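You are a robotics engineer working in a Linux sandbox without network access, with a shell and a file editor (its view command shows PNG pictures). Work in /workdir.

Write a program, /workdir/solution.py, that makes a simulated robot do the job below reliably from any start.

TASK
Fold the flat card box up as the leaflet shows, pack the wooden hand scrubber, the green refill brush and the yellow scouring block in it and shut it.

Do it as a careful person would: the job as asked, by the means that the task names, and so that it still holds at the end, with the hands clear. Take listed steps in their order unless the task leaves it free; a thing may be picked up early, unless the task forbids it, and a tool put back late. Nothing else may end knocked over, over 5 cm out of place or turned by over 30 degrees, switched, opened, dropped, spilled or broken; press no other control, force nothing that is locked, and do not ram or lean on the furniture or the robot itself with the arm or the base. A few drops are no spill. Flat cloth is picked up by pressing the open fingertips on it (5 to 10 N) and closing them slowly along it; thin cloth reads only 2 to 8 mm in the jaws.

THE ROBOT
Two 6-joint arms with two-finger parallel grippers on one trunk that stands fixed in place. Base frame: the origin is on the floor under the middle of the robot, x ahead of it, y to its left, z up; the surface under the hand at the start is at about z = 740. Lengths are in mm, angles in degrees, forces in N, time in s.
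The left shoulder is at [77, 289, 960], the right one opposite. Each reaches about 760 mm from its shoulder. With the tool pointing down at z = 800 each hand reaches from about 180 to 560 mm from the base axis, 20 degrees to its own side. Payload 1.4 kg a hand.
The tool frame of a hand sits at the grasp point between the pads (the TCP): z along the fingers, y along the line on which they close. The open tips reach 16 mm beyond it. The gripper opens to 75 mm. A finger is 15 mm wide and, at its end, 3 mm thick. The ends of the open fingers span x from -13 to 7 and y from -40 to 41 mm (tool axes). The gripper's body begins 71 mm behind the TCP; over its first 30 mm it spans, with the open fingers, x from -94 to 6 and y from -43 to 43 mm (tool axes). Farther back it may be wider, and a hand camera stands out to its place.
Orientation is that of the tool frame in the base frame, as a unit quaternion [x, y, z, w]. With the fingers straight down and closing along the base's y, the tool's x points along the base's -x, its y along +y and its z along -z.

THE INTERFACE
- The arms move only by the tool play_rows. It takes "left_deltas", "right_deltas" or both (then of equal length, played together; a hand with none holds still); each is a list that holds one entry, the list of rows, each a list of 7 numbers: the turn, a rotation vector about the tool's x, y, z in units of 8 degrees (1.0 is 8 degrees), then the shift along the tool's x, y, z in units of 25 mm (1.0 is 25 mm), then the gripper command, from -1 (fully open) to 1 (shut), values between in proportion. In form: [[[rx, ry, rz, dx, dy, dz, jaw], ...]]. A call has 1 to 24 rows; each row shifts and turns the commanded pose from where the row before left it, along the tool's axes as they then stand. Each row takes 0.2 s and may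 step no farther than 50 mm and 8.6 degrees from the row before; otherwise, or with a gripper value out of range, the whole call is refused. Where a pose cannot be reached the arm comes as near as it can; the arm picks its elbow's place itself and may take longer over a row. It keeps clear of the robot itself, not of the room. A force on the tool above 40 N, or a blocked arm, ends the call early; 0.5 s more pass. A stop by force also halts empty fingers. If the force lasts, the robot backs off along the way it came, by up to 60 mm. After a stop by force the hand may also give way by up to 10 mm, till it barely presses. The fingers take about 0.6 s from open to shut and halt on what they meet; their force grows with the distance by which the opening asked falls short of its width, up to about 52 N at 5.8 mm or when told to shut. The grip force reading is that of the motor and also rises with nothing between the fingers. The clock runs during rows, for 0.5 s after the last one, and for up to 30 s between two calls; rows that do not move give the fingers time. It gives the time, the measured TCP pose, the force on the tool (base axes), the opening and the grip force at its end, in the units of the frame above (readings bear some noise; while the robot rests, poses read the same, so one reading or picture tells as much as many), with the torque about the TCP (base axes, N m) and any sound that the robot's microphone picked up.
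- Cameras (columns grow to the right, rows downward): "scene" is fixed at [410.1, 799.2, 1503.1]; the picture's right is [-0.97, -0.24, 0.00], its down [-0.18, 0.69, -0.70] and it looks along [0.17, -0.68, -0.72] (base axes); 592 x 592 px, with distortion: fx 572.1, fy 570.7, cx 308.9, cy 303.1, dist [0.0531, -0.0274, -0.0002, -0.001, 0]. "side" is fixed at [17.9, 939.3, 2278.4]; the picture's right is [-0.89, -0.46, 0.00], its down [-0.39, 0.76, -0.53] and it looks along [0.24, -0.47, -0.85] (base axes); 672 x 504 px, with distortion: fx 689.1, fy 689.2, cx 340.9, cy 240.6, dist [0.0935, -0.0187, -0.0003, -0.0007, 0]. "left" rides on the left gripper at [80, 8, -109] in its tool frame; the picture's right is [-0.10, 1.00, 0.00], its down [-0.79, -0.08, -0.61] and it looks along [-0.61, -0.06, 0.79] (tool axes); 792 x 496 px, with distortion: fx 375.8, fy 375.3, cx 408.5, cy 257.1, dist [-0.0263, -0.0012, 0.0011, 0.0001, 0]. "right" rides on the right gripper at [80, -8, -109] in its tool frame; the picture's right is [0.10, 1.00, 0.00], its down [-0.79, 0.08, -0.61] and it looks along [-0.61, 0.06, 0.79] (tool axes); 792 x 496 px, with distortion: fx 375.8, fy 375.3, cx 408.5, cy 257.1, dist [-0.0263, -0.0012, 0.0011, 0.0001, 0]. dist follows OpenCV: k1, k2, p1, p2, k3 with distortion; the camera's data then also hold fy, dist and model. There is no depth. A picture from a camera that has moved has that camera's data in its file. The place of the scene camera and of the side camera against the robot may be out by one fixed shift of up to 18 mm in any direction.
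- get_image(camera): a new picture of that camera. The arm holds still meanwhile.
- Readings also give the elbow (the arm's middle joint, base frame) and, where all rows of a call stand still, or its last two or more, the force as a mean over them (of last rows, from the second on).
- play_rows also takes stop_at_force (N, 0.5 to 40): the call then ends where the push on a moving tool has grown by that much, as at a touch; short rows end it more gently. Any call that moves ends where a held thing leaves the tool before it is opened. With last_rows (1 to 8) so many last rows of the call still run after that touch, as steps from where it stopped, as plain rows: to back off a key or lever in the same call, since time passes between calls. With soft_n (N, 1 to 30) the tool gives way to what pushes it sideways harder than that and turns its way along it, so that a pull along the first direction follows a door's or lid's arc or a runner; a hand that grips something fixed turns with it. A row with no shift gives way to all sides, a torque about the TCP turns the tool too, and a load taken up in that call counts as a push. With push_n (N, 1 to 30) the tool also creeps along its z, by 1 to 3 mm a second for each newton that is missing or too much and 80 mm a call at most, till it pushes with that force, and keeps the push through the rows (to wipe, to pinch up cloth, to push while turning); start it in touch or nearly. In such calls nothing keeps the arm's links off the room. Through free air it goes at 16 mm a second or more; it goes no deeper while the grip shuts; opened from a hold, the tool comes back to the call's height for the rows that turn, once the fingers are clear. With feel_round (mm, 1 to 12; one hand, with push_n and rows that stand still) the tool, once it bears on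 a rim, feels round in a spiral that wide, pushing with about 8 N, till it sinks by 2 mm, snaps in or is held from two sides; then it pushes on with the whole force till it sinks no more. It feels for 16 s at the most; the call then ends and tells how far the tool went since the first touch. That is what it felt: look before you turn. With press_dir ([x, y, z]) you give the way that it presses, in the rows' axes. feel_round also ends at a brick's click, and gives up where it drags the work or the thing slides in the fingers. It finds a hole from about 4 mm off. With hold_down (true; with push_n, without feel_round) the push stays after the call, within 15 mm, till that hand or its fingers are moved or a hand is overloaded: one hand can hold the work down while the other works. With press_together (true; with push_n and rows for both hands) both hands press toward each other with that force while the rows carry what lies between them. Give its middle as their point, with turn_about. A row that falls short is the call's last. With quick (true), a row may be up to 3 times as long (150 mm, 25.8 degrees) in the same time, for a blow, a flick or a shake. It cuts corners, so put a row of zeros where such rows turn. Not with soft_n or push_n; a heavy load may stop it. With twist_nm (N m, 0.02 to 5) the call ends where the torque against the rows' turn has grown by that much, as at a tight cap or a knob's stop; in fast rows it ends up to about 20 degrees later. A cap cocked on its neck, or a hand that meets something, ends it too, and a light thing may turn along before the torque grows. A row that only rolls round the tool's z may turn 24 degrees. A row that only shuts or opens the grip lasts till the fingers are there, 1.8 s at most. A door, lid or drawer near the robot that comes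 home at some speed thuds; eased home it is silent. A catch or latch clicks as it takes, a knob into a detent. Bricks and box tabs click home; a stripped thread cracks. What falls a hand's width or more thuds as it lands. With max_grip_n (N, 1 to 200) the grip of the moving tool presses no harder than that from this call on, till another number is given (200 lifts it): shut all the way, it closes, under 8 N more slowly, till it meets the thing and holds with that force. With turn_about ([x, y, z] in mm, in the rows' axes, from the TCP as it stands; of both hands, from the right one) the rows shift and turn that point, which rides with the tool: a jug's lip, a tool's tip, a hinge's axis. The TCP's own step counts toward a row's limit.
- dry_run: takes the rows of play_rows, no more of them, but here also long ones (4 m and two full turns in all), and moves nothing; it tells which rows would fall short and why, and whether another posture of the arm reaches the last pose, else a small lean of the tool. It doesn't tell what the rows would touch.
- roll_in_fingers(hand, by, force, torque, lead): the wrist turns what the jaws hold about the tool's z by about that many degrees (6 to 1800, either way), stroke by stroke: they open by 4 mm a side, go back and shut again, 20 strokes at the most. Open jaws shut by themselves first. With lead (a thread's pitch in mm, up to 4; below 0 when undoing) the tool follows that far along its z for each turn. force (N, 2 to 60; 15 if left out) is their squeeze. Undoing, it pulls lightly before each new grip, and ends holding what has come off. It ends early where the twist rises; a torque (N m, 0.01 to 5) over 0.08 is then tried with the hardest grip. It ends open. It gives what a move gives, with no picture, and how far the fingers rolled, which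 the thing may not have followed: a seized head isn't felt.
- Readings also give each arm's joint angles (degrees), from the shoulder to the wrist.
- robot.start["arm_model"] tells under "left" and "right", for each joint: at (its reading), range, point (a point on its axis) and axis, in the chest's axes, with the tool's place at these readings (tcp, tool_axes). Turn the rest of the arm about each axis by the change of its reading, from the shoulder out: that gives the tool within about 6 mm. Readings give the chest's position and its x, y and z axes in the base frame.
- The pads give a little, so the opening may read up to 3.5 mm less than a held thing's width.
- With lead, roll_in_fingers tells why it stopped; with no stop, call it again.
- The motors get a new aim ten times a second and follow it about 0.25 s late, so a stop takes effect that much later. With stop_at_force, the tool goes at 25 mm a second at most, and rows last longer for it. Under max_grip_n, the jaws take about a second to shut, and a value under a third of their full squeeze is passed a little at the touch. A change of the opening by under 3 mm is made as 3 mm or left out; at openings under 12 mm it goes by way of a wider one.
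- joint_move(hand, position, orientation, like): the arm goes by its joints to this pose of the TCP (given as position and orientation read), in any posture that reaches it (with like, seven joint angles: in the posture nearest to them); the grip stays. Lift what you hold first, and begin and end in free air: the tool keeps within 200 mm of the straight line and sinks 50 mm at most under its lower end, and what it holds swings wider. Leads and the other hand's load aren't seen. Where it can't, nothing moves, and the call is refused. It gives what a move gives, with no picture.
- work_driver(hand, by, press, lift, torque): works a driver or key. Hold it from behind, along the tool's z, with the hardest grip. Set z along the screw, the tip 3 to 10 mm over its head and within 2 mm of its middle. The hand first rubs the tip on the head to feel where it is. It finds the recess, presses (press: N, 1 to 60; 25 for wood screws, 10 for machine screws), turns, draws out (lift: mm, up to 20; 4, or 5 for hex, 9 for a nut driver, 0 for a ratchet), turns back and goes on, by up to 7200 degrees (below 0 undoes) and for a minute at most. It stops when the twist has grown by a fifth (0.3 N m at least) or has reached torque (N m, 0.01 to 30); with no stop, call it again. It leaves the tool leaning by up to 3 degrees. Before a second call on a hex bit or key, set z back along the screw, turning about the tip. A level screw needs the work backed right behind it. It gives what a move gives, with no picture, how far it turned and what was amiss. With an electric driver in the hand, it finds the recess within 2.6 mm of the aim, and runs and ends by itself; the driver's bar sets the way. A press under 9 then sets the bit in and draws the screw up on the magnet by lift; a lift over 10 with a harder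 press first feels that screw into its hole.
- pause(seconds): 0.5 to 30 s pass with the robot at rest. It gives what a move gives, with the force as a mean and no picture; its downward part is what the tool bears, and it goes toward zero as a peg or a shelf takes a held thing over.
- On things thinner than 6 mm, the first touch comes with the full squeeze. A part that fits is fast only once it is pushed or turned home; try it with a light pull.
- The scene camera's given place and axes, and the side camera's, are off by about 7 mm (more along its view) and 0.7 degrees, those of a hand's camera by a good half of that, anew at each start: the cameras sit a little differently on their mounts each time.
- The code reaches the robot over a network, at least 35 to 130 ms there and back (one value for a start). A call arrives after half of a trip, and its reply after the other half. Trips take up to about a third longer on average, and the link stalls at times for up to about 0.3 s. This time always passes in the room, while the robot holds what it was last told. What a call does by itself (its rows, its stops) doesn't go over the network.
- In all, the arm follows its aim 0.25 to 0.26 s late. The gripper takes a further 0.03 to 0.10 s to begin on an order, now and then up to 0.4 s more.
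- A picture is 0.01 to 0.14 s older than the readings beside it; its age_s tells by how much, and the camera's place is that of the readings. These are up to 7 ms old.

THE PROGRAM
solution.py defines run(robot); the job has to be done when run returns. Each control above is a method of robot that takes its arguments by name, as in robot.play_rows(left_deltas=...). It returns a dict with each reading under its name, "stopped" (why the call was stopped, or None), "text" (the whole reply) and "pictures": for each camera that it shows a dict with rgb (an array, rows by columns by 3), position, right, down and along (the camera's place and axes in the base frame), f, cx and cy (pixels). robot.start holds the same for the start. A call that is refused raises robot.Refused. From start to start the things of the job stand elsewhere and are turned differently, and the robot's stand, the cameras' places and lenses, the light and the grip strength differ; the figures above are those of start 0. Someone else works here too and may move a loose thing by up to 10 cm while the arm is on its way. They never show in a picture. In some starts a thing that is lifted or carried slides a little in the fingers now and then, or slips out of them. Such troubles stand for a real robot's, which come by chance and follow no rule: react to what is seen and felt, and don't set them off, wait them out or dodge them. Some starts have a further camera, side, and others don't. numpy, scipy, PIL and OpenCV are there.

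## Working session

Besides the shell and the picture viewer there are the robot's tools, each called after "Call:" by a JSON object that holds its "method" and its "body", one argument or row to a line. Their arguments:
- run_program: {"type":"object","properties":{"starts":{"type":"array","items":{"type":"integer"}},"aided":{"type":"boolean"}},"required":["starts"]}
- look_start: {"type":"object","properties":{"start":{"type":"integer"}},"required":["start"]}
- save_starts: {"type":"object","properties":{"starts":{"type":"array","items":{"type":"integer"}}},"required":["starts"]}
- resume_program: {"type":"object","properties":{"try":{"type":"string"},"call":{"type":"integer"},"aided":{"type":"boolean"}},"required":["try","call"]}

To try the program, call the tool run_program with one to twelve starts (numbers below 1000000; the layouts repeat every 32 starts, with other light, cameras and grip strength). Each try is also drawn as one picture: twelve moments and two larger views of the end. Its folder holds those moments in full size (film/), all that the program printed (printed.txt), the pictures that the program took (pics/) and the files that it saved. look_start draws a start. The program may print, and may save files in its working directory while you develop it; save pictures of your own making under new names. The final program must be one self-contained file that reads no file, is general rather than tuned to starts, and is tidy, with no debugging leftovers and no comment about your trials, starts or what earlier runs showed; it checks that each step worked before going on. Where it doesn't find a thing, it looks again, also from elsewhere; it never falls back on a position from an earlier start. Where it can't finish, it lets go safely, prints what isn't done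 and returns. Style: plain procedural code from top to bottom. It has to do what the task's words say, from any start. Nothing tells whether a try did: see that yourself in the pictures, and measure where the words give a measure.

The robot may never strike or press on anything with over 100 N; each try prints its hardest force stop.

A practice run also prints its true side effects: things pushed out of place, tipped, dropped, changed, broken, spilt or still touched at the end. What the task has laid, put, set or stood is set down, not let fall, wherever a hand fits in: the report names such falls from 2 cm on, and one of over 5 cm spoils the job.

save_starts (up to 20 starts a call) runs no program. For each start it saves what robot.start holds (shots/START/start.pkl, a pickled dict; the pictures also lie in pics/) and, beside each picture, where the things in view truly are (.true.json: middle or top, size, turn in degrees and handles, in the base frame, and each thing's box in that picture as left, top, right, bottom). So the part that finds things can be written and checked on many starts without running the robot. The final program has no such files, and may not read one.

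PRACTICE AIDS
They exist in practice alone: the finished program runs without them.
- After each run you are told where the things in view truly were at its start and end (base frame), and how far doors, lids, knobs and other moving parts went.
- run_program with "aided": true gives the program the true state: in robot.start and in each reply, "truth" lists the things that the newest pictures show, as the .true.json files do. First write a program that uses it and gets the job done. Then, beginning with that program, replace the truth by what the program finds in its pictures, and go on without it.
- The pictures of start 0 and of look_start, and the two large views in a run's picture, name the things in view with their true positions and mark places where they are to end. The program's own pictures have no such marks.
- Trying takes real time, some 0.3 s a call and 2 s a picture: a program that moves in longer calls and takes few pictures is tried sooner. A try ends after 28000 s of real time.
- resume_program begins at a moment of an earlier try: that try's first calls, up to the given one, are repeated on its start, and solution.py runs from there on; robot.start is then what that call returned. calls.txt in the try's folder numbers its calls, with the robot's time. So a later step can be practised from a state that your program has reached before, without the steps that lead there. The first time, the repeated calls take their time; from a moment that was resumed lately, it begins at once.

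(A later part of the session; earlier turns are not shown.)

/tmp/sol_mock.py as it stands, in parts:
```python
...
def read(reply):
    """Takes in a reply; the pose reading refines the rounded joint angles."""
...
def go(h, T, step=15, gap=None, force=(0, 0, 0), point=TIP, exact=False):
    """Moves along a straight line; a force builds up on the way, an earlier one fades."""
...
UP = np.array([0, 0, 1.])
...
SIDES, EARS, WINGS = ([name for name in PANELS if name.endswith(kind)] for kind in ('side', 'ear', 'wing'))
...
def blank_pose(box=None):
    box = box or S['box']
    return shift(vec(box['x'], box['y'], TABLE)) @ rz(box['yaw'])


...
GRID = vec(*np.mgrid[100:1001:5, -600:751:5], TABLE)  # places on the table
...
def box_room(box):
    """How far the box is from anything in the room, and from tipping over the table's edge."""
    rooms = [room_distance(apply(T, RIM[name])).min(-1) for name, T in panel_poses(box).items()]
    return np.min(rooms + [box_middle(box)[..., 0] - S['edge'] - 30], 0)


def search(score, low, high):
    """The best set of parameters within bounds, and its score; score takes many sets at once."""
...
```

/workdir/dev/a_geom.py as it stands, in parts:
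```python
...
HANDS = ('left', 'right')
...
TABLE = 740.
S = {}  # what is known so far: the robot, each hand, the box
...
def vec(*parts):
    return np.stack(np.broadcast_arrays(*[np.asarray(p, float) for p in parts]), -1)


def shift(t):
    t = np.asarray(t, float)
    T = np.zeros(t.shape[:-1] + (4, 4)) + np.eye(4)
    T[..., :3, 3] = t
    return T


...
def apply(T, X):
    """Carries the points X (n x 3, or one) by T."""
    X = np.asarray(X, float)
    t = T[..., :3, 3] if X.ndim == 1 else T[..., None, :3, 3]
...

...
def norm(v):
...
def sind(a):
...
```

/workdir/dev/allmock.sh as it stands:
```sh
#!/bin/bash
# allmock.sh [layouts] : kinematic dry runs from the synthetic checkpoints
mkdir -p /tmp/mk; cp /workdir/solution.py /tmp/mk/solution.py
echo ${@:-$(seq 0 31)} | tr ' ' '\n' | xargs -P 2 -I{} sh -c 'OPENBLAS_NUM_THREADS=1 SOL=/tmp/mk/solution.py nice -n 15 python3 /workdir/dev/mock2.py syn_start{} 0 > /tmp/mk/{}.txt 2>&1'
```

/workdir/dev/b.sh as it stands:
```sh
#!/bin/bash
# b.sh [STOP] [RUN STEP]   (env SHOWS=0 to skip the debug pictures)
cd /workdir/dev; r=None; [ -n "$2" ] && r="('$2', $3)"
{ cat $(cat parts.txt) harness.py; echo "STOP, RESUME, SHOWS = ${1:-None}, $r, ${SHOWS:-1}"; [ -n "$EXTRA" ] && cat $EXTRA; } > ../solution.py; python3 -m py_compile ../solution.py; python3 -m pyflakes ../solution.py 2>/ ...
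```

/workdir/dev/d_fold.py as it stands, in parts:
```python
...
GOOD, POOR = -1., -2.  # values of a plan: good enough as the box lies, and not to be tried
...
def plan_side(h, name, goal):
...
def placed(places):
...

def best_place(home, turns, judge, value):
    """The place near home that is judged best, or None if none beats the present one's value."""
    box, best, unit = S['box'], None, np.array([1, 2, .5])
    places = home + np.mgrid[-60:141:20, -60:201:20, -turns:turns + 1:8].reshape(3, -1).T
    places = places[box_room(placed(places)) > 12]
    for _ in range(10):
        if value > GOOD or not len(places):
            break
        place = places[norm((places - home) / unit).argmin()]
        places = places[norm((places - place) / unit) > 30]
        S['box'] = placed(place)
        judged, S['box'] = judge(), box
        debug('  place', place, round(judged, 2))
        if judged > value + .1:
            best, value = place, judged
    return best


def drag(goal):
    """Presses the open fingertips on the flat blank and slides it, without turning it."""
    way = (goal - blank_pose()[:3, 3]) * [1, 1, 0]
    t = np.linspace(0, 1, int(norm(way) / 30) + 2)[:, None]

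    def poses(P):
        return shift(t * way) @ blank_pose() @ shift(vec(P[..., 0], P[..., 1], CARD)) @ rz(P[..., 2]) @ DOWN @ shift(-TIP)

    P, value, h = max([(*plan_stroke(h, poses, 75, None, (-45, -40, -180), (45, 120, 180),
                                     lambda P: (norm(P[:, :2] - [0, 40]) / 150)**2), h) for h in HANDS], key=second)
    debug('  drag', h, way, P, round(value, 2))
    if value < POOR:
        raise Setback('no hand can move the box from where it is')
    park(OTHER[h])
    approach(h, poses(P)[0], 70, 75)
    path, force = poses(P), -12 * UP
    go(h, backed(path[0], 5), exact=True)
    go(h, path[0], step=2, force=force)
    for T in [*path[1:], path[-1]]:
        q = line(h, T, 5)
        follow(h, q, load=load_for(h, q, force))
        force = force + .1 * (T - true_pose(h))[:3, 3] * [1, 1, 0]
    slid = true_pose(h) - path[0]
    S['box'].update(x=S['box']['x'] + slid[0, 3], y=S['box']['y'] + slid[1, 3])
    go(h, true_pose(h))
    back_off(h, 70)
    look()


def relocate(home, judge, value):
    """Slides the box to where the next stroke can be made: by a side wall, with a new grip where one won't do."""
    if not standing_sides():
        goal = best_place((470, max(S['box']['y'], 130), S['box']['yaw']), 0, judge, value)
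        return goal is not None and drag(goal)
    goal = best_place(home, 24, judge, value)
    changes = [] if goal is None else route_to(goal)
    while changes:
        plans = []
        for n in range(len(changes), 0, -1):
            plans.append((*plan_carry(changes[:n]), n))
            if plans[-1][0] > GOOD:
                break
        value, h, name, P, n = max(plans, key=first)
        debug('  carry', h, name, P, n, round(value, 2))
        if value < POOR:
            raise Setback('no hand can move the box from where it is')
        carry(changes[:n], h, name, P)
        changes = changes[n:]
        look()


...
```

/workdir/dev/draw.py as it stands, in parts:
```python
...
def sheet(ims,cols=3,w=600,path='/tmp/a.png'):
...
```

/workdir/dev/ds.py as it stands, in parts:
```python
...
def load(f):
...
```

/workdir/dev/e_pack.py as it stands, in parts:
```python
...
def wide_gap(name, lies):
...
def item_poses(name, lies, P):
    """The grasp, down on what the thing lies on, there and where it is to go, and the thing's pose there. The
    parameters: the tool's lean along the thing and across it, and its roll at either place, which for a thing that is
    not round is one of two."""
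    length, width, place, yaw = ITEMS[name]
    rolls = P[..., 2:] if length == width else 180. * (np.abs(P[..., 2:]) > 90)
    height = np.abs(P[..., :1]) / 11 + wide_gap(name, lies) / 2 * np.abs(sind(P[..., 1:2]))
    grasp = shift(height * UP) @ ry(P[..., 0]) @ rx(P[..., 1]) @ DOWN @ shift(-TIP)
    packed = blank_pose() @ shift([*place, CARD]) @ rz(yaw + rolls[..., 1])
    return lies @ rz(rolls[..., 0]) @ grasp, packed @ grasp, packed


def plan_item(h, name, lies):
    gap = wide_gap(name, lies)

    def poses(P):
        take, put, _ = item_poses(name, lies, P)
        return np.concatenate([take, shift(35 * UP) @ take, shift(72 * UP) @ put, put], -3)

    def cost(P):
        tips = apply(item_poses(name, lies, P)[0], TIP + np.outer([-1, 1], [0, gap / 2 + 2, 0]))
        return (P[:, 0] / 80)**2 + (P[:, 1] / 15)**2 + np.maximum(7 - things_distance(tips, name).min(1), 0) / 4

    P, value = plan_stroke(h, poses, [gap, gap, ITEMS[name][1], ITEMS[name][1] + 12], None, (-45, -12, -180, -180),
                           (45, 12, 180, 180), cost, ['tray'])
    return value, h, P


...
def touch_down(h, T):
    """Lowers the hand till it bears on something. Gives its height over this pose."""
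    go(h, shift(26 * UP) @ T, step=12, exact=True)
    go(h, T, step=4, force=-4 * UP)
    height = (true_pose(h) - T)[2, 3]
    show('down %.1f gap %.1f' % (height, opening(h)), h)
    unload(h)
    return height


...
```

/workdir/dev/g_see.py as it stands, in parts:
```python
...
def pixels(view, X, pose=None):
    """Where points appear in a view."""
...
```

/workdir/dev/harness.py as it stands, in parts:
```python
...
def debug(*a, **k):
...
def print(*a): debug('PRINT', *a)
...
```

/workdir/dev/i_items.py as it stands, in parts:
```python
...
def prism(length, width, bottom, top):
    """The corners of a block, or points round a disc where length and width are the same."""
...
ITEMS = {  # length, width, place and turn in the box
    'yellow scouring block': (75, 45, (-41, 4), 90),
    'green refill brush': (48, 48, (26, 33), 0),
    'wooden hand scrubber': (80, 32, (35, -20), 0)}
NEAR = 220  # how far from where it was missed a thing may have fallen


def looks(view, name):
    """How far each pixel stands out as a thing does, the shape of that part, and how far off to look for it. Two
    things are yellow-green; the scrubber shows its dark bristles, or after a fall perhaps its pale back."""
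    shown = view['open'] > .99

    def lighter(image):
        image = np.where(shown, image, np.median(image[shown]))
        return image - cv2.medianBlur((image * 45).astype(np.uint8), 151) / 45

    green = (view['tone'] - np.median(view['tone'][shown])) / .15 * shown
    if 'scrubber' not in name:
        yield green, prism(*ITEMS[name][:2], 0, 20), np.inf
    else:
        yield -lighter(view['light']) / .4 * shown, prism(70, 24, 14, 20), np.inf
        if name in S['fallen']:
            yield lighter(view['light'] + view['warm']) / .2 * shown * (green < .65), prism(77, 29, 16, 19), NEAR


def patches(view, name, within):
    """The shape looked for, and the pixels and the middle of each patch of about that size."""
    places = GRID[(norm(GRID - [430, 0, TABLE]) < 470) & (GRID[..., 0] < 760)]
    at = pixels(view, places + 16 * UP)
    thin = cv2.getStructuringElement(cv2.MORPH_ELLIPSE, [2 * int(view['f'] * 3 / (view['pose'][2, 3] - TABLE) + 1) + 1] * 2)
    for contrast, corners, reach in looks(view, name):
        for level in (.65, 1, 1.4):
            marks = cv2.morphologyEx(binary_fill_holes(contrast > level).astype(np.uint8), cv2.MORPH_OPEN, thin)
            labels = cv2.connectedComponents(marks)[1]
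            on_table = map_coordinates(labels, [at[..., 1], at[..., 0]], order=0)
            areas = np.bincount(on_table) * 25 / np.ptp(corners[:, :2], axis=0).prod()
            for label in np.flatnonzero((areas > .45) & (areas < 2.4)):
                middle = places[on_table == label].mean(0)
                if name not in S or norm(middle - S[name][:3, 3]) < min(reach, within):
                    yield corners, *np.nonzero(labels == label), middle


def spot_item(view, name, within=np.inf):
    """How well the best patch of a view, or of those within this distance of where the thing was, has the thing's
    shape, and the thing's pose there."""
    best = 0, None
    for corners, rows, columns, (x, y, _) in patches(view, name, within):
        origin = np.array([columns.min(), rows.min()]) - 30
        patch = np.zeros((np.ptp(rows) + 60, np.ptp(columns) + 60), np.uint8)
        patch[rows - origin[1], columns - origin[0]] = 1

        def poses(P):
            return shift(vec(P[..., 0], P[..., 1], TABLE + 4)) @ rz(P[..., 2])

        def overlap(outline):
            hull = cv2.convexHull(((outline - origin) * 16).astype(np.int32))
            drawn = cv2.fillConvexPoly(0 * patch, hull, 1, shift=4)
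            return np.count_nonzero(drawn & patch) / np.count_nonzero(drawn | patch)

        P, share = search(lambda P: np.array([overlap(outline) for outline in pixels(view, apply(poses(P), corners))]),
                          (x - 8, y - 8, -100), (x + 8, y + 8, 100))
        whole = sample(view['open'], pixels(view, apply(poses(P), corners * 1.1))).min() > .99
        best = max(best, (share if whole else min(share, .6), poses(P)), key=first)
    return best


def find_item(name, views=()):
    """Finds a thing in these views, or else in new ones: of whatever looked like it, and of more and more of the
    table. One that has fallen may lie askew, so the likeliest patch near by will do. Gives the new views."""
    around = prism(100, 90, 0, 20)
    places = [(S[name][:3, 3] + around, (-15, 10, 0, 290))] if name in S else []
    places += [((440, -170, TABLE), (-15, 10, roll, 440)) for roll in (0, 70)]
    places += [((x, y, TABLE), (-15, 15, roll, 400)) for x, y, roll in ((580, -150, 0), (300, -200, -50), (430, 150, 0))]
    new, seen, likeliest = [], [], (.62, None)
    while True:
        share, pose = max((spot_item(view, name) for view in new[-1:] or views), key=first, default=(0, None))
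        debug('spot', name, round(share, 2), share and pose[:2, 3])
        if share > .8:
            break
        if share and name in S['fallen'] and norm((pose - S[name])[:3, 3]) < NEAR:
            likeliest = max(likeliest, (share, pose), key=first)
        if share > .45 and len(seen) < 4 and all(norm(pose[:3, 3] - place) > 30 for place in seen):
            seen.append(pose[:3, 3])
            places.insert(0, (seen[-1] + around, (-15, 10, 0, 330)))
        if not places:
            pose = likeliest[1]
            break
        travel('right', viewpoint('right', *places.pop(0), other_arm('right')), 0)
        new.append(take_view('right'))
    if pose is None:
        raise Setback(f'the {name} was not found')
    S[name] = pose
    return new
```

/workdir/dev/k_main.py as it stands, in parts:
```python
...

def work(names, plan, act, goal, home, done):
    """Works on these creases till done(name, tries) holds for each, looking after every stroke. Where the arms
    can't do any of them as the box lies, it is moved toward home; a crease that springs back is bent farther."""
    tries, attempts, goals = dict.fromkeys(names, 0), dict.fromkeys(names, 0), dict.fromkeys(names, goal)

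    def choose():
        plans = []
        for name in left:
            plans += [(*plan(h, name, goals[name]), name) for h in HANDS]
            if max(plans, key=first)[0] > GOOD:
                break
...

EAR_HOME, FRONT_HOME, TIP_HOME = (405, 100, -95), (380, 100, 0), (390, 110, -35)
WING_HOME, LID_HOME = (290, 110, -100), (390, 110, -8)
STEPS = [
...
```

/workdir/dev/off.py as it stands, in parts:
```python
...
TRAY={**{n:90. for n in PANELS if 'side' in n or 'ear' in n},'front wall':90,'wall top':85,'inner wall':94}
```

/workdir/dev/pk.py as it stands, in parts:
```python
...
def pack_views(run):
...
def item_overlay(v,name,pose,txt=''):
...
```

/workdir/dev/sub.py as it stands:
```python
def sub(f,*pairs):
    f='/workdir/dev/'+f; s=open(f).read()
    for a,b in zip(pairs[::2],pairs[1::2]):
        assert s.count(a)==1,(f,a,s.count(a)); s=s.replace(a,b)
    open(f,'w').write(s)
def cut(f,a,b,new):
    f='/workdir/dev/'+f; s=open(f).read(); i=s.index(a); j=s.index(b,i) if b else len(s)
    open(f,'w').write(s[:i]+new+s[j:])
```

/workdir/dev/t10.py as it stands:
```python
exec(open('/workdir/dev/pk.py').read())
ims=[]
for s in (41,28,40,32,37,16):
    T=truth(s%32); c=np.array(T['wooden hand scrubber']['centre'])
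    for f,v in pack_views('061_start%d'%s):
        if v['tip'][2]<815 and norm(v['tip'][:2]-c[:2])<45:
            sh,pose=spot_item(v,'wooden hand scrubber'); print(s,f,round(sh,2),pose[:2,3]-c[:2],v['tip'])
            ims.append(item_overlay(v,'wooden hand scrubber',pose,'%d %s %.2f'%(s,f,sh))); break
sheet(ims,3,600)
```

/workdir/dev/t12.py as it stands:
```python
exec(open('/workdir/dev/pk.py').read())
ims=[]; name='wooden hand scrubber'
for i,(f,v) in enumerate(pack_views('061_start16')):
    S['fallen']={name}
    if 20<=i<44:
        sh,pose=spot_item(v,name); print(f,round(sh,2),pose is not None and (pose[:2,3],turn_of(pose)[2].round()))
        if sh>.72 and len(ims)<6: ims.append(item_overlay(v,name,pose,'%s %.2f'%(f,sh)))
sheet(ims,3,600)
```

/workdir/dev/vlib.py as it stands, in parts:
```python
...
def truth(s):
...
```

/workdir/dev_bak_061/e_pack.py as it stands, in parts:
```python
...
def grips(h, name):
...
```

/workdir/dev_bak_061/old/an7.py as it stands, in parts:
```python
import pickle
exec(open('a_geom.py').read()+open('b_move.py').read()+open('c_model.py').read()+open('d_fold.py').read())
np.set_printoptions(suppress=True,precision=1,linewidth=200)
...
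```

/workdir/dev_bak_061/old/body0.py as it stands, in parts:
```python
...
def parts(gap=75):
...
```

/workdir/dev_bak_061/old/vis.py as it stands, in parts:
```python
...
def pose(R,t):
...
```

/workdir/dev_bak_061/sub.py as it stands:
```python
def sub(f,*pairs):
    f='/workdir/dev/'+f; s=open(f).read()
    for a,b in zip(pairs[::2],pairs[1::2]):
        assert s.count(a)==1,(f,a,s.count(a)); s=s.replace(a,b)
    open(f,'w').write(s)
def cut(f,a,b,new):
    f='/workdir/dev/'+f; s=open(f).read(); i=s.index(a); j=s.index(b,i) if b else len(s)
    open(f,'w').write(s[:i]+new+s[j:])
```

```bash
cd /workdir/dev; python3 mksum.py $(seq 0 31); cp /workdir/runs/061_start16/ck_8.pkl /workdir/runs/062_start16/; cat > t13.py <<'E'
exec(open('/workdir/dev/pk.py').read().replace("t8=float(re.search(r'CHECKPOINT 8 (\\S+)',L).group(1))","t8=1491"))
ims=[]; V=list(pack_views('062_start16'))
for i,(f,v) in enumerate(V): print(i,f,v['tip'],end='; ')
pickle.dump((V,{k:x for k,x in S.items()}),open('/tmp/V62.pkl','wb'))
E
python3 t13.py
```

```text
0 ('10', '48', '4233') carries 5 
1 ('10', '54', '4319') carries 5 drag
2 ('10', '70', '4057') carries 6 right back ear  -1.2
3 ('10', '86', '4469') carries 8 front wall 0  -1.2
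4 ('10', '62', '4092') carries 6 right back ear  -1.2
5 ('10', '74', '4165') carries 7 right back ear  -1.6; right lid wing  -1.1
6 ('10', '48', '4217') carries 5 
7 ('10', '49', '3991') carries 4 
8 ('10', '89', '4454') carries 5 drag; right back ear  -1.1; front wall 0  -1.2
9 ('10', '83', '4195') carries 7 right back ear  -1.1
10 ('10', '52', '4057') carries 4 tight; pack yellow scou  -3.1; shove
11 ('10', '46', '4169') carries 4 
12 ('10', '50', '3943') carries 4 
13 ('10', '67', '4189') carries 6 
14 ('10', '56', '4281') carries 5 tight; pack yellow scou  -1.2; shove
15 ('10', '51', '4180') carries 5 
16 ('10', '72', '4266') carries 7 drag; right back ear  -1.5
17 ('5', '63', '2604') carries 6 drag; right back ear  -1.5; front wall 0  -1.2; left lid wing  -1.4; !the right lid wing is out of reach; !the right lid wing is out of reach; !the right lid wing is out of reach; !the right lid wing is out of reach; !the right lid wing is out of reach; !the right lid wing is out of reach; !the right lid wing is out of reach; !the right lid wing is out of reach; !the right lid wing is out of reach
18 ('10', '48', '4233') carries 4 pack yellow scou  -4.1; shove
19 ('10', '61', '4315') carries 5 drag; tight
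20 ('10', '43', '4084') carries 4 
21 ('8', '41', '3538') carries 5 pack yellow scou  -2.4; !no hand can take the yellow scouring block into the box; pack yellow scou  -2.3; !no hand can take the yellow scouring block into the box; pack yellow scou  -2.3; !no hand can take the yellow scouring block into the box; pack yellow scou  -2.3; !no hand can take the yellow scouring block into the box; pack yellow scou  -2.3; !no hand can take the yellow scouring block into
22 ('10', '61', '4317') carries 6 drag
23 ('10', '47', '4113') carries 4 
24 ('10', '69', '4137') carries 6 right back ear  -1.1; tight
25 ('10', '54', '4334') carries 5 drag; pack wooden hand  -9.0; shove
26 ('10', '50', '4221') carries 5 
27 ('10', '60', '4354') carries 5 drag
28 ('10', '60', '4186') carries 6 right back ear  -1.4
29 ('10', '74', '4250') carries 6 drag; left side 151  -1.2; right back ear  -1.2
30 ('10', '54', '4179') carries 5 pack wooden hand  -1.9; shove
31 ('10', '57', '4295') carries 6 tight; pack wooden hand  -1.7; shoveTraceback (most recent call last):
  File "/workdir/dev/t13.py", line 2, in <module>
    ims=[]; V=list(pack_views('062_start16'))
              ~~~~^^^^^^^^^^^^^^^^^^^^^^^^^^^
  File "<string>", line 15, in pack_views
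FileNotFoundError: [Errno 2] No such file or directory: '/workdir/runs/062_start16/pics/000_right.json'
```

```bash
cd /workdir/dev; sed -i "/p0=json.load/d" pk.py; python3 t13.py; echo; sed -n '/CHECK 5/,$p' /tmp/mk/17.txt | head -50 | cut -c1-140;  sed -n '/CHECK 8/,$p' /tmp/mk/21.txt | head -12 | cut -c1-140; python3 -c "
from vlib import *
for n in (17,21):
    T=truth(n); print([(k,t['centre'],t['yaw']) for k,t in T.items() if 'box' not in k])"
```

```text
0 913_right.png [463.4 -98.  897.9]; 1 916_right.png [475.8 -68.  807. ]; 2 933_left.png [332.2 319.1 981.8]; 3 934_right.png [ 325.6   60.3 1004.8]; 4 936_right.png [ 487.8 -171.6  902.3]; 5 939_right.png [ 518.9 -169.9  806.1]; 6 947_left.png [344.9 312.4 983.7]; 7 948_right.png [ 334.3   82.2 1003.8]; 8 950_right.png [ 496.1 -249.8  910.9]; 9 953_right.png [ 519.2 -237.2  805. ]; 10 963_right.png [417.7  82.7 815.9]; 11 971_right.png [414.   79.7 803.9]; 12 978_left.png [333.  299.8 993.3]; 13 979_right.png [ 323.8   97.3 1023.6]; 14 981_right.png [391.3  49.4 913.1]; 15 983_right.png [421.7  12.5 939.4]; 16 985_right.png [ 350.7 -221.2 1009.4]; 17 987_right.png [299.3 140.5 944.1]; 18 989_right.png [404.4  27.1 943. ]; 19 991_right.png [ 382.7 -251.4 1021.6]; 20 993_right.png [ 179.6 -209.1  953.9]; 21 995_right.png [ 485.7 -225.   961.9]; 22 997_right.png [ 242.3 -242.3  987.5]; 23 999_right.png [367.1  62.6 978.3]; 24 1001_right.png [459.3 -95.9 897. ]; 25 1003_right.png [ 450.1 -100.6  930. ]; 26 1007_right.png [479.9 -69.8 806.5]; 27 1022_left.png [329.  306.8 996. ]; 28 1023_right.png [ 337.4   86.7 1007.2]; 29 1025_right.png [ 490.6 -180.4  899.6]; 30 1028_right.png [ 476.2 -111.4  801.6]; 31 1035_left.png [340.1 304.2 977.9]; 32 1036_right.png [ 337.2   85.6 1006.1]; 33 1038_right.png [ 474.7 -163.6  891.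 ]; 34 1041_right.png [ 473.4 -115.5  802.3]; 35 1051_right.png [413.1 134.7 816.3]; 36 1060_right.png [414.3 132.2 802.8]; 37 1062_right.png [461.3 -97.5 903.5]; 38 1064_right.png [ 448.1 -107.7  939.2]; 39 1066_right.png [479.3 -70.3 808.1]; 40 1079_right.png [350.6 115.6 818.6]; 41 1089_right.png [345.9 110.9 800.2]; 
CHECK 5 cpu 63 rows 2604
  in place right lid wing -4.07
  place [290 210 -84] -1.37
  place [330 210 -84] -2.37
  place [270 250 -92] -1.49
  place [310 250 -92] -1.94
  place [310 250 -76] -3.4
  place [ 290  290 -100] -1.91
  place [350 250 -92] -2.95
  place [290 290 -84] -3.7
  place [ 330  290 -100] -2.88
  place [370 210 -84] -3.28
  route [360. 160.   8.] [290 210 -84] [-0.5  0.  -0.5] [60. 49. 41. 33. 28. 24. 23. 23. 25. 28. 33. 25.]
  carry left left side [30.   0.8 14.9  0.9] 4 -0.02
== left lid wing 160 left [   8.    -0.1    0.5 -212.6   37.9] -1.37
  in place right lid wing -4.03
  place [290 210 -84] -4.03
  place [330 210 -84] -7.04
  place [270 250 -92] -2.95
  place [310 250 -92] -3.77
  place [310 250 -76] -4.39
  place [ 290  290 -100] -2.51
  place [350 250 -92] -3.24
  place [290 290 -84] -4.14
  place [ 330  290 -100] -3.93
  place [370 210 -84] -7.9
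  route [290. 210. -84.] [ 290  290 -100] [ 0.1 -0.9 -1.4] [25. 20. 20. 22. 22. 29. 30. 30. 35. 35. 34. 32.]
  carry left left side [30.   1.7 16.2  0.8] 2 -0.02
PRINT the right lid wing is out of reach
  in place right lid wing -2.46
  place [290 210 -84] -4.29
  place [330 210 -84] -7.04
  place [270 250 -92] -3.05
  place [310 250 -92] -4.21
  place [310 250 -76] -4.39
  place [ 290  290 -100] -2.46
  place [350 250 -92] -3.25
  place [290 290 -84] -4.08
  place [ 330  290 -100] -3.74
  place [370 210 -84] -7.86
PRINT the right lid wing is out of reach
  in place right lid wing -2.52
  place [290 210 -84] -4.02
  place [330 210 -84] -7.04
  place [270 250 -92] -2.93
  place [310 250 -92] -4.24
  place [310 250 -76] -4.38
  place [ 290  290 -100] -2.52
  place [350 250 -92] -3.23
  place [290 290 -84] -4.19
CHECK 8 cpu 41 rows 3538
== pack green refill brush left [-15.6   0.3  93.7  55.9] -0.04
  glance at green refill brush 0.9 [0. 0.] -2.878008237507519e-16
== pack wooden hand scrubber right [  20.3    6.   -32.5 -166.2] -0.91
  glance at wooden hand scrubber 0.9 [0. 0.] -7.154691289935338e-16
== pack yellow scouring block left [  15.2   -0.1  -66.2 -172.1] -2.35
PRINT no hand can take the yellow scouring block into the box
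== pack yellow scouring block left [ 15.4  -0.3  -0.7 161.6] -2.29
PRINT no hand can take the yellow scouring block into the box
== pack yellow scouring block left [  15.4   -0.8  -54.  -180. ] -2.3
PRINT no hand can take the yellow scouring block into the box
== pack yellow scouring block left [ 15.5  -1.2  16.9 168.6] -2.34
[('wooden hand scrubber', [618.0, 11.0, 754.0], 100.0), ('green refill brush', [533.0, 6.0, 754.0], -84.0), ('yellow scouring block', [449.0, -5.0, 754.0], 93.0), ('grey order tray', [534.0, 3.0, 746.0], 96.0)]
[('wooden hand scrubber', [282.0, -288.0, 754.0], 13.0), ('green refill brush', [272.0, -203.0, 754.0], -171.0), ('yellow scouring block', [256.0, -120.0, 754.0], 6.0), ('grey order tray', [269.0, -204.0, 746.0], 9.0)]
```

```bash
cd /workdir/dev; cat > t14.py <<'E'
exec(open('/workdir/dev/pk.py').read())
V,S0=pickle.load(open('/tmp/V62.pkl','rb')); S.update(S0); ims=[]
for i,name in ((11,'wooden hand scrubber'),(14,'wooden hand scrubber'),(30,'green refill brush')):
    f,v=V[i]; sh,pose=spot_item(v,name); ims.append(item_overlay(v,name,pose,'%s %.2f'%(f,sh)))
for i,name in ((11,'wooden hand scrubber'),(14,'wooden hand scrubber'),(30,'green refill brush')):
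    c=next(looks(V[i][1],name))[0]; im=np.zeros(c.shape+(3,),np.uint8)
    for l,col in ((.65,(120,0,0)),(1,(0,160,0)),(1.4,(0,0,255)),(2,(255,255,255))): im[c>l]=col
    ims.append(im)
sheet(ims,3,600)
E
python3 t14.py
```

```text
(no output)
```

View /tmp/a.png

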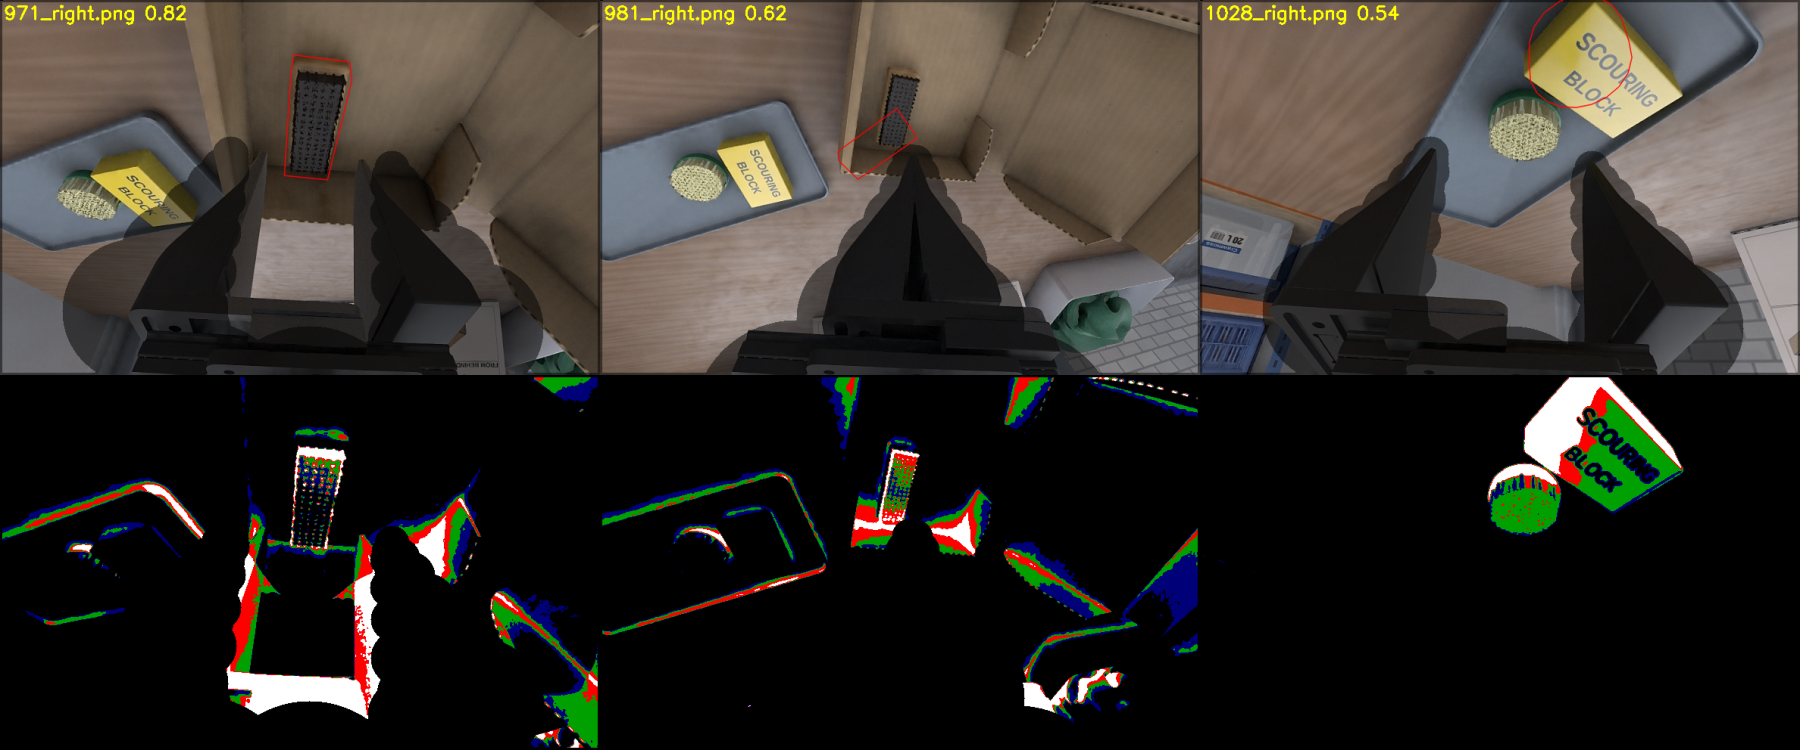

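```bash
cd /workdir/dev; cat > ed.py <<'E'
from sub import *
cut('i_items.py','def looks','def spot_item','''def looks(view, name):
    """How far each pixel stands out as a thing does, the shape of that part, and how far off to look for it. Two
    things are yellow-green. The scrubber's bristles are dark on the tray and grey on card; after a fall it may show
    its pale back instead."""
    shown = view['open'] > .99

    def above(image):
        return (image - np.median(image[shown])) * shown

    def lighter(image):
        image = np.where(shown, image, np.median(image[shown]))
        return (image - cv2.medianBlur((image * 45).astype(np.uint8), 151) / 45) * shown

    green, bristles = above(view['tone']) / .15, prism(70, 24, 14, 20)
    if 'scrubber' not in name:
        yield green, prism(*ITEMS[name][:2], 0, 20), np.inf
        return
    yield -lighter(view['light']) / .4, bristles, np.inf
    if name in S:
        yield -above(view['warm'] + view['tone']) / .13, bristles, NEAR
    if name in S['fallen']:
        yield lighter(view['light'] + view['warm']) / .2 * (green < .65), prism(77, 29, 16, 19), NEAR


def patches(view, name, within):
    """The shape looked for, and the pixels and the middle of each patch of about that size, less its thin parts."""
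    places = GRID[(norm(GRID - [430, 0, TABLE]) < 470) & (GRID[..., 0] < 760)]
    at, scale = pixels(view, places + 16 * UP), view['f'] / (view['pose'][2, 3] - TABLE)
    for contrast, corners, reach in looks(view, name):
        for level, thin in ((.65, 3), (.65, 8), (1, 3), (1.4, 3)):
            disc = cv2.getStructuringElement(cv2.MORPH_ELLIPSE, [2 * int(thin * scale + 1) + 1] * 2)
            marks = cv2.morphologyEx(binary_fill_holes(contrast > level).astype(np.uint8), cv2.MORPH_OPEN, disc)
            labels = cv2.connectedComponents(marks)[1]
            on_table = map_coordinates(labels, [at[..., 1], at[..., 0]], order=0)
            areas = np.bincount(on_table) * 25 / np.ptp(corners[:, :2], axis=0).prod()
            for label in np.flatnonzero((areas > .45) & (areas < 2.4)):
                middle = places[on_table == label].mean(0)
                if name not in S or norm((middle - S[name][:3, 3])[:2]) < min(reach, within):
                    yield corners, *np.nonzero(labels == label), middle


''')
sub('i_items.py',"(-41, 4), 90","(-41, 10), 90","(35, -20), 0","(32, -20), 0","NEAR = 220  # how far from where it was missed a thing may have fallen","NEAR = 220  # how far from where it was last known a thing may have got")
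sub('e_pack.py',"go(h, T, step=4, force=-4 * UP)","go(h, shift(-7 * UP) @ T, step=4)")
E
python3 ed.py; cat > t15.py <<'E'
exec(open('/workdir/dev/pk.py').read())
V,S0=pickle.load(open('/tmp/V62.pkl','rb')); S.update(S0)
S['wooden hand scrubber']=shift([425,75,744]); S['green refill brush']=shift([495,-126,744]); S['yellow scouring block']=shift([491,-65,744])
for name,I in (('wooden hand scrubber',(11,12,13,14,15,16,17,18,23,36)),('green refill brush',(11,14,24,25,26,29,30,33,34)),('yellow scouring block',(11,14,24,25,26,30,37,38,39))):
    for i in I:
        t=time.time(); sh,pose=spot_item(V[i][1],name); print(name[:6],i,round(sh,2),pose is not None and pose[:2,3],'%.1fs'%(time.time()-t))
E
python3 t15.py
```

```text
wooden 11 0.95 [429.4  78.7] 0.4s
wooden 12 0.63 [464.7 177.3] 0.3s
wooden 13 0.77 [430.3  78.1] 0.2s
wooden 14 0.62 [464.9  57. ] 0.3s
wooden 15 0.84 [428.3  77.2] 0.2s
wooden 16 0.62 [328.6 183.4] 0.2s
wooden 17 0.69 [286.9 151.5] 0.2s
wooden 18 0.86 [426.2  77. ] 0.2s
wooden 23 0.82 [426.6  79.2] 0.2s
wooden 36 0.6 [464. 167.] 0.3s
green  11 0.6 [481.1 -70.3] 0.1s
green  14 0.54 [480.5 -71.4] 0.1s
green  24 0.92 [ 495.6 -121.8] 0.2s
green  25 0.93 [ 496.1 -121.5] 0.2s
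green  26 0.71 [470.9 -69.6] 0.2s
green  29 0.92 [ 494.8 -126.9] 0.2s
green  30 0.54 [474.5 -69.3] 0.1s
green  33 0.91 [ 496.2 -126. ] 0.2s
green  34 0.93 [ 497.4 -121.7] 0.2s
yellow 11 0.6 [487.9 -85.4] 0.1s
yellow 14 0.73 [493.9 -66.7] 0.1s
yellow 24 0.6 [492.  -66.5] 0.1s
yellow 25 0.98 [492.9 -65.4] 0.1s
yellow 26 0.95 [490.  -65.7] 0.2s
yellow 30 0.6 [487.7 -80.3] 0.1s
yellow 37 0.9 [493.8 -63.9] 0.1s
yellow 38 0.98 [493.4 -66. ] 0.1s
yellow 39 0.96 [491.8 -63.2] 0.1s
```

```bash
cd /workdir/dev; cat > t16.py <<'E'
exec(open('/workdir/dev/pk.py').read())
V,S0=pickle.load(open('/tmp/V62.pkl','rb')); S.update(S0)
S['wooden hand scrubber']=shift([425,75,744]); S['green refill brush']=shift([495,-126,744]); S['yellow scouring block']=shift([491,-65,744])
ims=[]
for i,name in ((30,'green refill brush'),(14,'green refill brush'),(14,'wooden hand scrubber')):
    v=V[i][1]; print(v['pose'][:3,3])
    c=list(looks(v,name))[-1][0]; scale=v['f']/(v['pose'][2,3]-TABLE); im=np.zeros(c.shape+(3,),np.uint8)
    for k,(level,thin) in enumerate(((.65,3),(.65,8),(1.4,3))):
        disc = cv2.getStructuringElement(cv2.MORPH_ELLIPSE, [2 * int(thin * scale + 1) + 1] * 2)
        im[...,k]=255*cv2.morphologyEx(binary_fill_holes(c > level).astype(np.uint8), cv2.MORPH_OPEN, disc)
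    ims.append(im); print([(len(p[1]),p[3]) for p in patches(v,name,1e9)])
sheet(ims,3,600)
E
python3 t16.py
```

```text
[389.7 -34.2 885.9]
[(9490, array([468.5, -72.6, 740. ]))]
[ 316.4   12.4 1029.6]
[(5575, array([488.5, -70.8, 740. ]))]
[ 316.4   12.4 1029.6]
[(2718, array([338.8, 192. , 740. ])), (3440, array([ 434.1, -110.4,  740. ])), (1834, array([549.2, -82.2, 740. ])), (2568, array([339.2, 191.7, 740. ])), (1685, array([336.5, 189.8, 740. ])), (3647, array([480.3, 158. , 740. ])), (3494, array([467.1,  56.5, 740. ])), (2193, array([467.2,  55.8, 740. ])), (2297, array([484.5, 157.2, 740. ])), (2701, array([427. ,  77.2, 740. ])), (2618, array([427.5,  77.3, 740. ])), (2572, array([426.6,  77.1, 740. ])), (2087, array([426.3,  77.5, 740. ]))]
```

View /tmp/a.png

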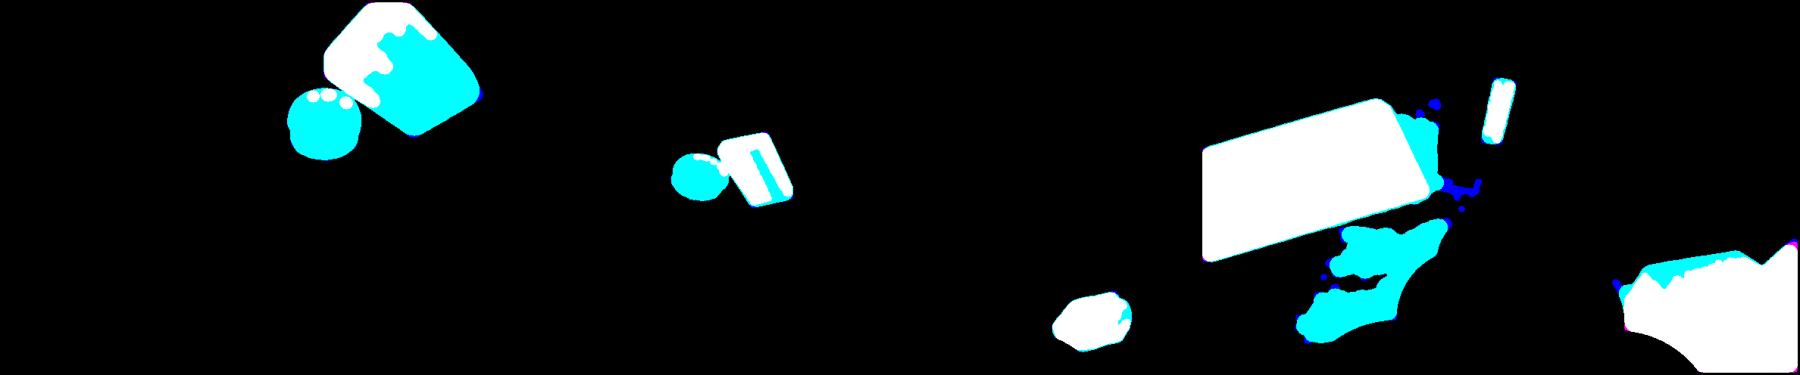

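```bash
cd /workdir/dev; cat > ed.py <<'E'
from sub import *
cut('i_items.py',"        for level, thin in","            on_table =","""        for level, neck in ((.65, 3 * scale), (.65, 10 * scale), (1, 3 * scale), (1.4, 3 * scale)):
            marks = np.uint8(binary_fill_holes(contrast > level))
            apart, labels = cv2.distanceTransformWithLabels(np.uint8(cv2.distanceTransform(marks, cv2.DIST_L2, 5) < neck), cv2.DIST_L2, 5)
            labels *= marks * (apart < 1.3 * neck)
""")
sub('i_items.py',"each patch of about that size, less its thin parts.","each patch of about that size; patches are parted at\n    their necks.","around = prism(100, 90, 0, 20)","around = prism(130, 120, 0, 20)")
E
python3 ed.py; python3 t15.py; python3 t10.py; python3 t12.py | head -12
```

```text
wooden 11 0.94 [428.8  78.7] 0.4s
wooden 12 0.66 [279.9  84.7] 0.3s
wooden 13 0.77 [430.1  76.7] 0.3s
wooden 14 0.62 [463.9  57. ] 0.3s
wooden 15 0.85 [428.   77.1] 0.2s
wooden 16 0.6 [327.4 186.6] 0.3s
wooden 17 0.6 [427.9  79.1] 0.3s
wooden 18 0.87 [426.2  76.8] 0.3s
wooden 23 0.83 [426.7  79.3] 0.3s
wooden 36 0.6 [473.6 167. ] 0.3s
green  11 0.6 [481.5 -69.9] 0.1s
green  14 0.91 [ 497. -122.] 0.1s
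green  24 0.92 [ 495.6 -121.8] 0.2s
green  25 0.94 [ 496.9 -121.6] 0.2s
green  26 0.72 [471.9 -68.8] 0.2s
green  29 0.92 [ 494.8 -126.9] 0.2s
green  30 0.93 [ 497.8 -121.5] 0.2s
green  33 0.92 [ 496.2 -126.1] 0.2s
green  34 0.93 [ 497.4 -121.7] 0.2s
yellow 11 0.6 [488.2 -86.2] 0.1s
yellow 14 0.98 [493.5 -66.3] 0.1s
yellow 24 0.6 [491.2 -66.3] 0.2s
yellow 25 0.98 [493.1 -65. ] 0.2s
yellow 26 0.95 [490.2 -66.1] 0.2s
yellow 30 0.62 [ 505.4 -129.3] 0.2s
yellow 37 0.6 [493.4 -63.4] 0.2s
yellow 38 0.98 [493.3 -65.9] 0.2s
yellow 39 0.97 [492.  -63.5] 0.1s
41 997_right.png 0.89 [18.   4.1] [487.3 -82.3 797.4]
28 943_right.png 0.89 [-7.1  5.9] [484.7 -70.9 799.6]
40 1073_right.png 0.87 [0.8 0.5] [ 510.9 -169.3  794.9]
32 1057_right.png 0.95 [-10.7   2.7] [ 341.  -209.9  797.3]
37 1009_right.png 0.94 [ -9.2 -10.4] [ 633.7 -188.7  795.1]
16 1008_right.png 0.89 [-9.4 -0.9] [ 530.6 -234.   797.8]
1008_right.png 0.89 (array([ 538.6, -228.9]), np.float64(21.0))
1032_left.png 0.84 (array([ 540.1, -430.3]), np.float64(-71.0))
1033_right.png 0.7 (array([471.9,  67.1]), np.float64(-89.0))
1036_left.png 0.73 (array([442.4, 182.9]), np.float64(-7.0))
1037_right.png 0.66 (array([467.2,  70. ]), np.float64(86.0))
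1039_right.png 0.61 (array([465.5,  56.6]), np.float64(-48.0))
1041_right.png 0.6 (array([ 735.2, -134.5]), np.float64(11.0))
1043_right.png 0.6 (array([332. ,  29.9]), np.float64(-15.0))
1045_right.png 0.6 (array([ 706.7, -134.7]), np.float64(-35.0))
1047_right.png 0.67 (array([470.3,  81.4]), np.float64(35.0))
1049_right.png 0.6 (array([ 125.8, -223.3]), np.float64(100.0))
1051_right.png 0.74 (array([ 195.8, -313.4]), np.float64(98.0))
```

```bash
cd /workdir/dev
cat > ed.py <<'E'
from sub import *
sub('e_pack.py','''parameters: the tool's lean along the thing and across it, and its roll at either place, which for a thing that is
    not round is one of two."""''','''parameters: the tool's lean along the thing and across it, its roll at either place, which for a thing that is
    not round is one of two, and how far toward an end it grips."""''',
"rolls = P[..., 2:] if length == width else 180. * (np.abs(P[..., 2:]) > 90)","rolls = P[..., 2:4] if length == width else 180. * (np.abs(P[..., 2:4]) > 90)",
"height = np.abs(P[..., :1]) / 11 + wide_gap(name, lies) / 2 * np.abs(sind(P[..., 1:2]))","height = np.abs(P[..., 0]) / 11 + wide_gap(name, lies) / 2 * np.abs(sind(P[..., 1]))",
"grasp = shift(height * UP) @","grasp = shift(vec(P[..., 4] * (length - width), 0, height)) @",
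"return (P[:, 0] / 80)**2 + (P[:, 1] / 15)**2 + np.maximum","return ((P / [80, 15, 1e4, 1e4, 1])**2).sum(1) + np.maximum",
'''None, (-45, -12, -180, -180),
                           (45, 12, 180, 180), cost''','''None, (-45, -12, -180, -180, -.55),
                           (45, 12, 180, 180, .55), cost''')
E
python3 ed.py; ./b.sh; ./allmock.sh 21 10 & cat > t17.py <<'E'
exec(open('/workdir/dev/off.py').read())
S.update(pickle.load(open('/workdir/runs/syn_start17/ck_0.pkl','rb')))
S['box'].update(TRAY,tip=35.); S['box']['back wall']=35.
for other in (0,):
  for yaw in (-120,-60,-30,0,30,60,90,120,150,180):
    best=[]
    P=np.array([(x,y,yaw) for x in range(260,621,60) for y in range(120,421,50)],float)
    P=P[box_room(placed(P))>12]
    W=apply(blank_pose(placed(P)),[0,200,0]); o=np.argsort(norm(W[:,:2]-[400,100]))[:3]
    for p in P[o]:
        box,S['box']=S['box'],placed(p)
        best.append((p,[np.round(plan_side(h,n,160)[0],1) for n in WINGS for h in HANDS])); S['box']=box
    for p,v in best: print(p,np.array(v),flush=True)
E
python3 t17.py; wait; python3 mksum.py 21 10
```

```text
[ 320.  370. -120.] [ -4.  -70.3  -3.7  -9. ]
[ 380.  370. -120.] [ -5.7 -68.6  -4.4 -10.3]
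[ 320.  420. -120.] [ -3.4 -68.7  -4.3 -11.4]
[320. 170. -60.] [ -2.6 -50.3  -3.3  -8.4]
[380. 170. -60.] [ -3.9 -64.3  -7.7 -13.7]
[320. 220. -60.] [ -4.  -64.9  -3.8 -12. ]
[320. 120. -30.] [ -1.9 -14.1  -2.7 -15.6]
[380. 120. -30.] [ -3.2 -19.4 -10.3 -23.6]
[440. 120. -30.] [ -5.8 -19.5 -18.3 -38.6]
[380. 120.   0.] [-10.4 -14.   -3.9 -51.4]
[440. 120.   0.] [ -3.3  -7.4 -12.7 -65.4]
[320. 120.   0.] [-17.7 -21.   -3.1 -30.3]
[500. 120.  30.] [ -3.8  -3.8  -2.  -69.4]
[440. 120.  30.] [-10.9 -13.5  -1.2 -78. ]
[560. 120.  30.] [ -3.7  -2.4  -6.1 -68.1]
[560. 170.  60.] [ -3.1  -1.   -1.7 -92.1]
[620. 170.  60.] [ -3.4  -1.9  -1.8 -79.4]
[440. 120.  60.] [-12.9 -12.9  -0.9 -75.5]
[620. 220.  90.] [ -3.1  -1.6  -0.7 -76. ]
[560. 220.  90.] [ -3.   -0.5  -0.5 -64.4]
[500. 220.  90.] [ -3.1  -0.6  -0.8 -55. ]
[560. 320. 120.] [ -2.2  -1.4  -0.5 -18.2]
[500. 320. 120.] [ -2.6  -1.2  -6.9 -21.4]
[440. 270. 120.] [ -3.1  -1.8 -12.9 -21.2]
[440. 370. 150.] [ -3.8  -8.4 -11.  -16.2]
[500. 420. 150.] [ -3.2  -9.4  -2.6 -10.4]
[380. 370. 150.] [ -2.9  -1.2 -20.1 -22.3]
[380. 420. 180.] [ -3.1 -20.  -10.4 -11.2]
[440. 420. 180.] [-11.6 -35.8  -2.2  -0.8]
[320. 420. 180.] [ -0.9 -13.5 -17.4 -17.4]
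21 ('10', '55', '4392') carries 5 pack yellow scou  -1.9; shove; pack yellow scou  -1.1
10 ('10', '54', '4076') carries 4 tight; pack yellow scou  -3.1; shove
```

```bash
cd /workdir/dev; cat > ed.py <<'E'
from sub import *
cut('d_fold.py','def best_place','def drag','''def best_place(homes, turns, judge, value):
    """The place near a home that is judged best, or None if none beats the present one's value. The first home is
    preferred."""
    box, best, unit = S['box'], None, np.array([1, 2, .5])
    for rank, home in enumerate(homes):
        places = home + np.mgrid[-60:141:20, -60:201:20, -turns:turns + 1:8].reshape(3, -1).T
        places = places[box_room(placed(places)) > 12]
        for _ in range(10):
            if value > GOOD - .6 * rank or not len(places):
                break
            place = places[norm((places - home) / unit).argmin()]
            places = places[norm((places - place) / unit) > 30]
            S['box'] = placed(place)
            judged, S['box'] = judge(), box
            debug('  place', place, round(judged, 2))
            if judged > value + .1:
                best, value = place, judged
    return best


''')
sub('d_fold.py',"def relocate(home, judge","def relocate(homes, judge","best_place((470, max(S['box']['y'], 130), S['box']['yaw']), 0","best_place([(470, max(S['box']['y'], 130), S['box']['yaw'])], 0","best_place(home, 24","best_place(homes, 24")
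sub('k_main.py',"goal, home, done)","goal, homes, done)","it is moved toward home;","it is moved toward a home;","relocate(home,","relocate(homes,",
"EAR_HOME, FRONT_HOME, TIP_HOME = (405, 100, -95), (380, 100, 0), (390, 110, -35)\nWING_HOME, LID_HOME = (290, 110, -100), (390, 110, -8)",
"EAR_HOME, FRONT_HOME, TIP_HOME = [(405, 100, -95)], [(380, 100, 0)], [(390, 110, -35)]  # where both arms work best\nWING_HOME, LID_HOME = [(290, 110, -100), (530, 220, 90)], [(390, 110, -8)]")
E
python3 ed.py; ./b.sh; ./allmock.sh 17 5; python3 mksum.py 17 5; sed -n '/CHECK 5/,$p' /tmp/mk/17.txt | cut -c1-140 | head -70
```

```text
17 ('10', '127', '4712') carries 8 drag; right back ear  -1.5; front wall 0  -1.2; left lid wing  -1.4; pack wooden hand  -1.1; shove
5 ('10', '77', '4179') carries 7 right back ear  -1.6; right lid wing  -1.1
CHECK 5 cpu 65 rows 2604
  in place right lid wing -4.07
  place [290 210 -84] -1.37
  place [330 210 -84] -2.37
  place [270 250 -92] -1.49
  place [310 250 -92] -1.94
  place [310 250 -76] -3.4
  place [ 290  290 -100] -1.91
  place [350 250 -92] -2.95
  place [290 290 -84] -3.7
  place [ 330  290 -100] -2.88
  place [370 210 -84] -3.28
  route [360. 160.   8.] [290 210 -84] [-0.5  0.  -0.5] [60. 49. 41. 33. 28. 24. 23. 23. 25. 28. 33. 25.]
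  carry left left side [30.   0.8 14.9  0.9] 4 -0.02
== left lid wing 160 left [   8.    -0.1    0.5 -212.6   37.9] -1.37
  in place right lid wing -4.03
  place [290 210 -84] -4.03
  place [330 210 -84] -7.04
  place [270 250 -92] -2.95
  place [310 250 -92] -3.77
  place [310 250 -76] -4.39
  place [ 290  290 -100] -2.51
  place [350 250 -92] -3.24
  place [290 290 -84] -4.14
  place [ 330  290 -100] -3.93
  place [370 210 -84] -7.9
  place [530 220  90] -0.54
  route [290. 210. -84.] [530 220  90] [ 0.5 -1.  -0.7] [ 38.  42.  51.  67.  90. 112.  75.  49.  37.  38.  55.  51.]
  carry left left side [30.   0.8 14.9  0.9] 2 -0.02
  carry left left side [30.   0.2  0.  -0.3] 2 -0.0
== right lid wing 160 left [  8.   -0.1   0.5 211.4  37.9] -0.54
CHECK 6 cpu 105 rows 3462
  in place base -3.31
  place [390 110  -8] -0.6
  route [530. 220.  90.] [390 110  -8] [ 0.5 -1.  -0.7] [50. 50. 41. 36. 35. 38. 46. 57. 73. 71. 57. 46.]
  carry left left side [30.  -0.2 -0.1 -0.5] 4 -0.0
== base 0 left left side [30.  0. -0. -1.] -0.6
CHECK 7 cpu 118 rows 3691
== lid flap 0 left [18.   0.6 24.9  0.8] -0.61
CHECK 8 cpu 120 rows 3909
== pack yellow scouring block left [ -2.   -0.2 119.5  91.5   0. ] -0.0
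  glance at yellow scouring block 0.9 [0. 0.] 1.664573706373648e-16
== pack green refill brush left [-18.6  -0.6  47.9  80.4   0. ] -0.06
  glance at green refill brush 0.9 [0. 0.] 1.1905300791323207e-15
== pack wooden hand scrubber left [-41.3   3.4 180.   36.1  -0.4] -1.06
  shove ['left', array([ -23.9,   16.8, -134.5])] -0.11
== pack wooden hand scrubber left [-20.9   1.  118.6   8.2  -0. ] -0.07
  glance at wooden hand scrubber 0.9 [0. 0.] 5.643774674759066e-16
CHECK 9 cpu 125 rows 4352
== lid 0 left [-5.4  0.1  0.1] [  0.    0.1   0.1 -29.8] -0.6
CHECK 10 cpu 127 rows 4712
```

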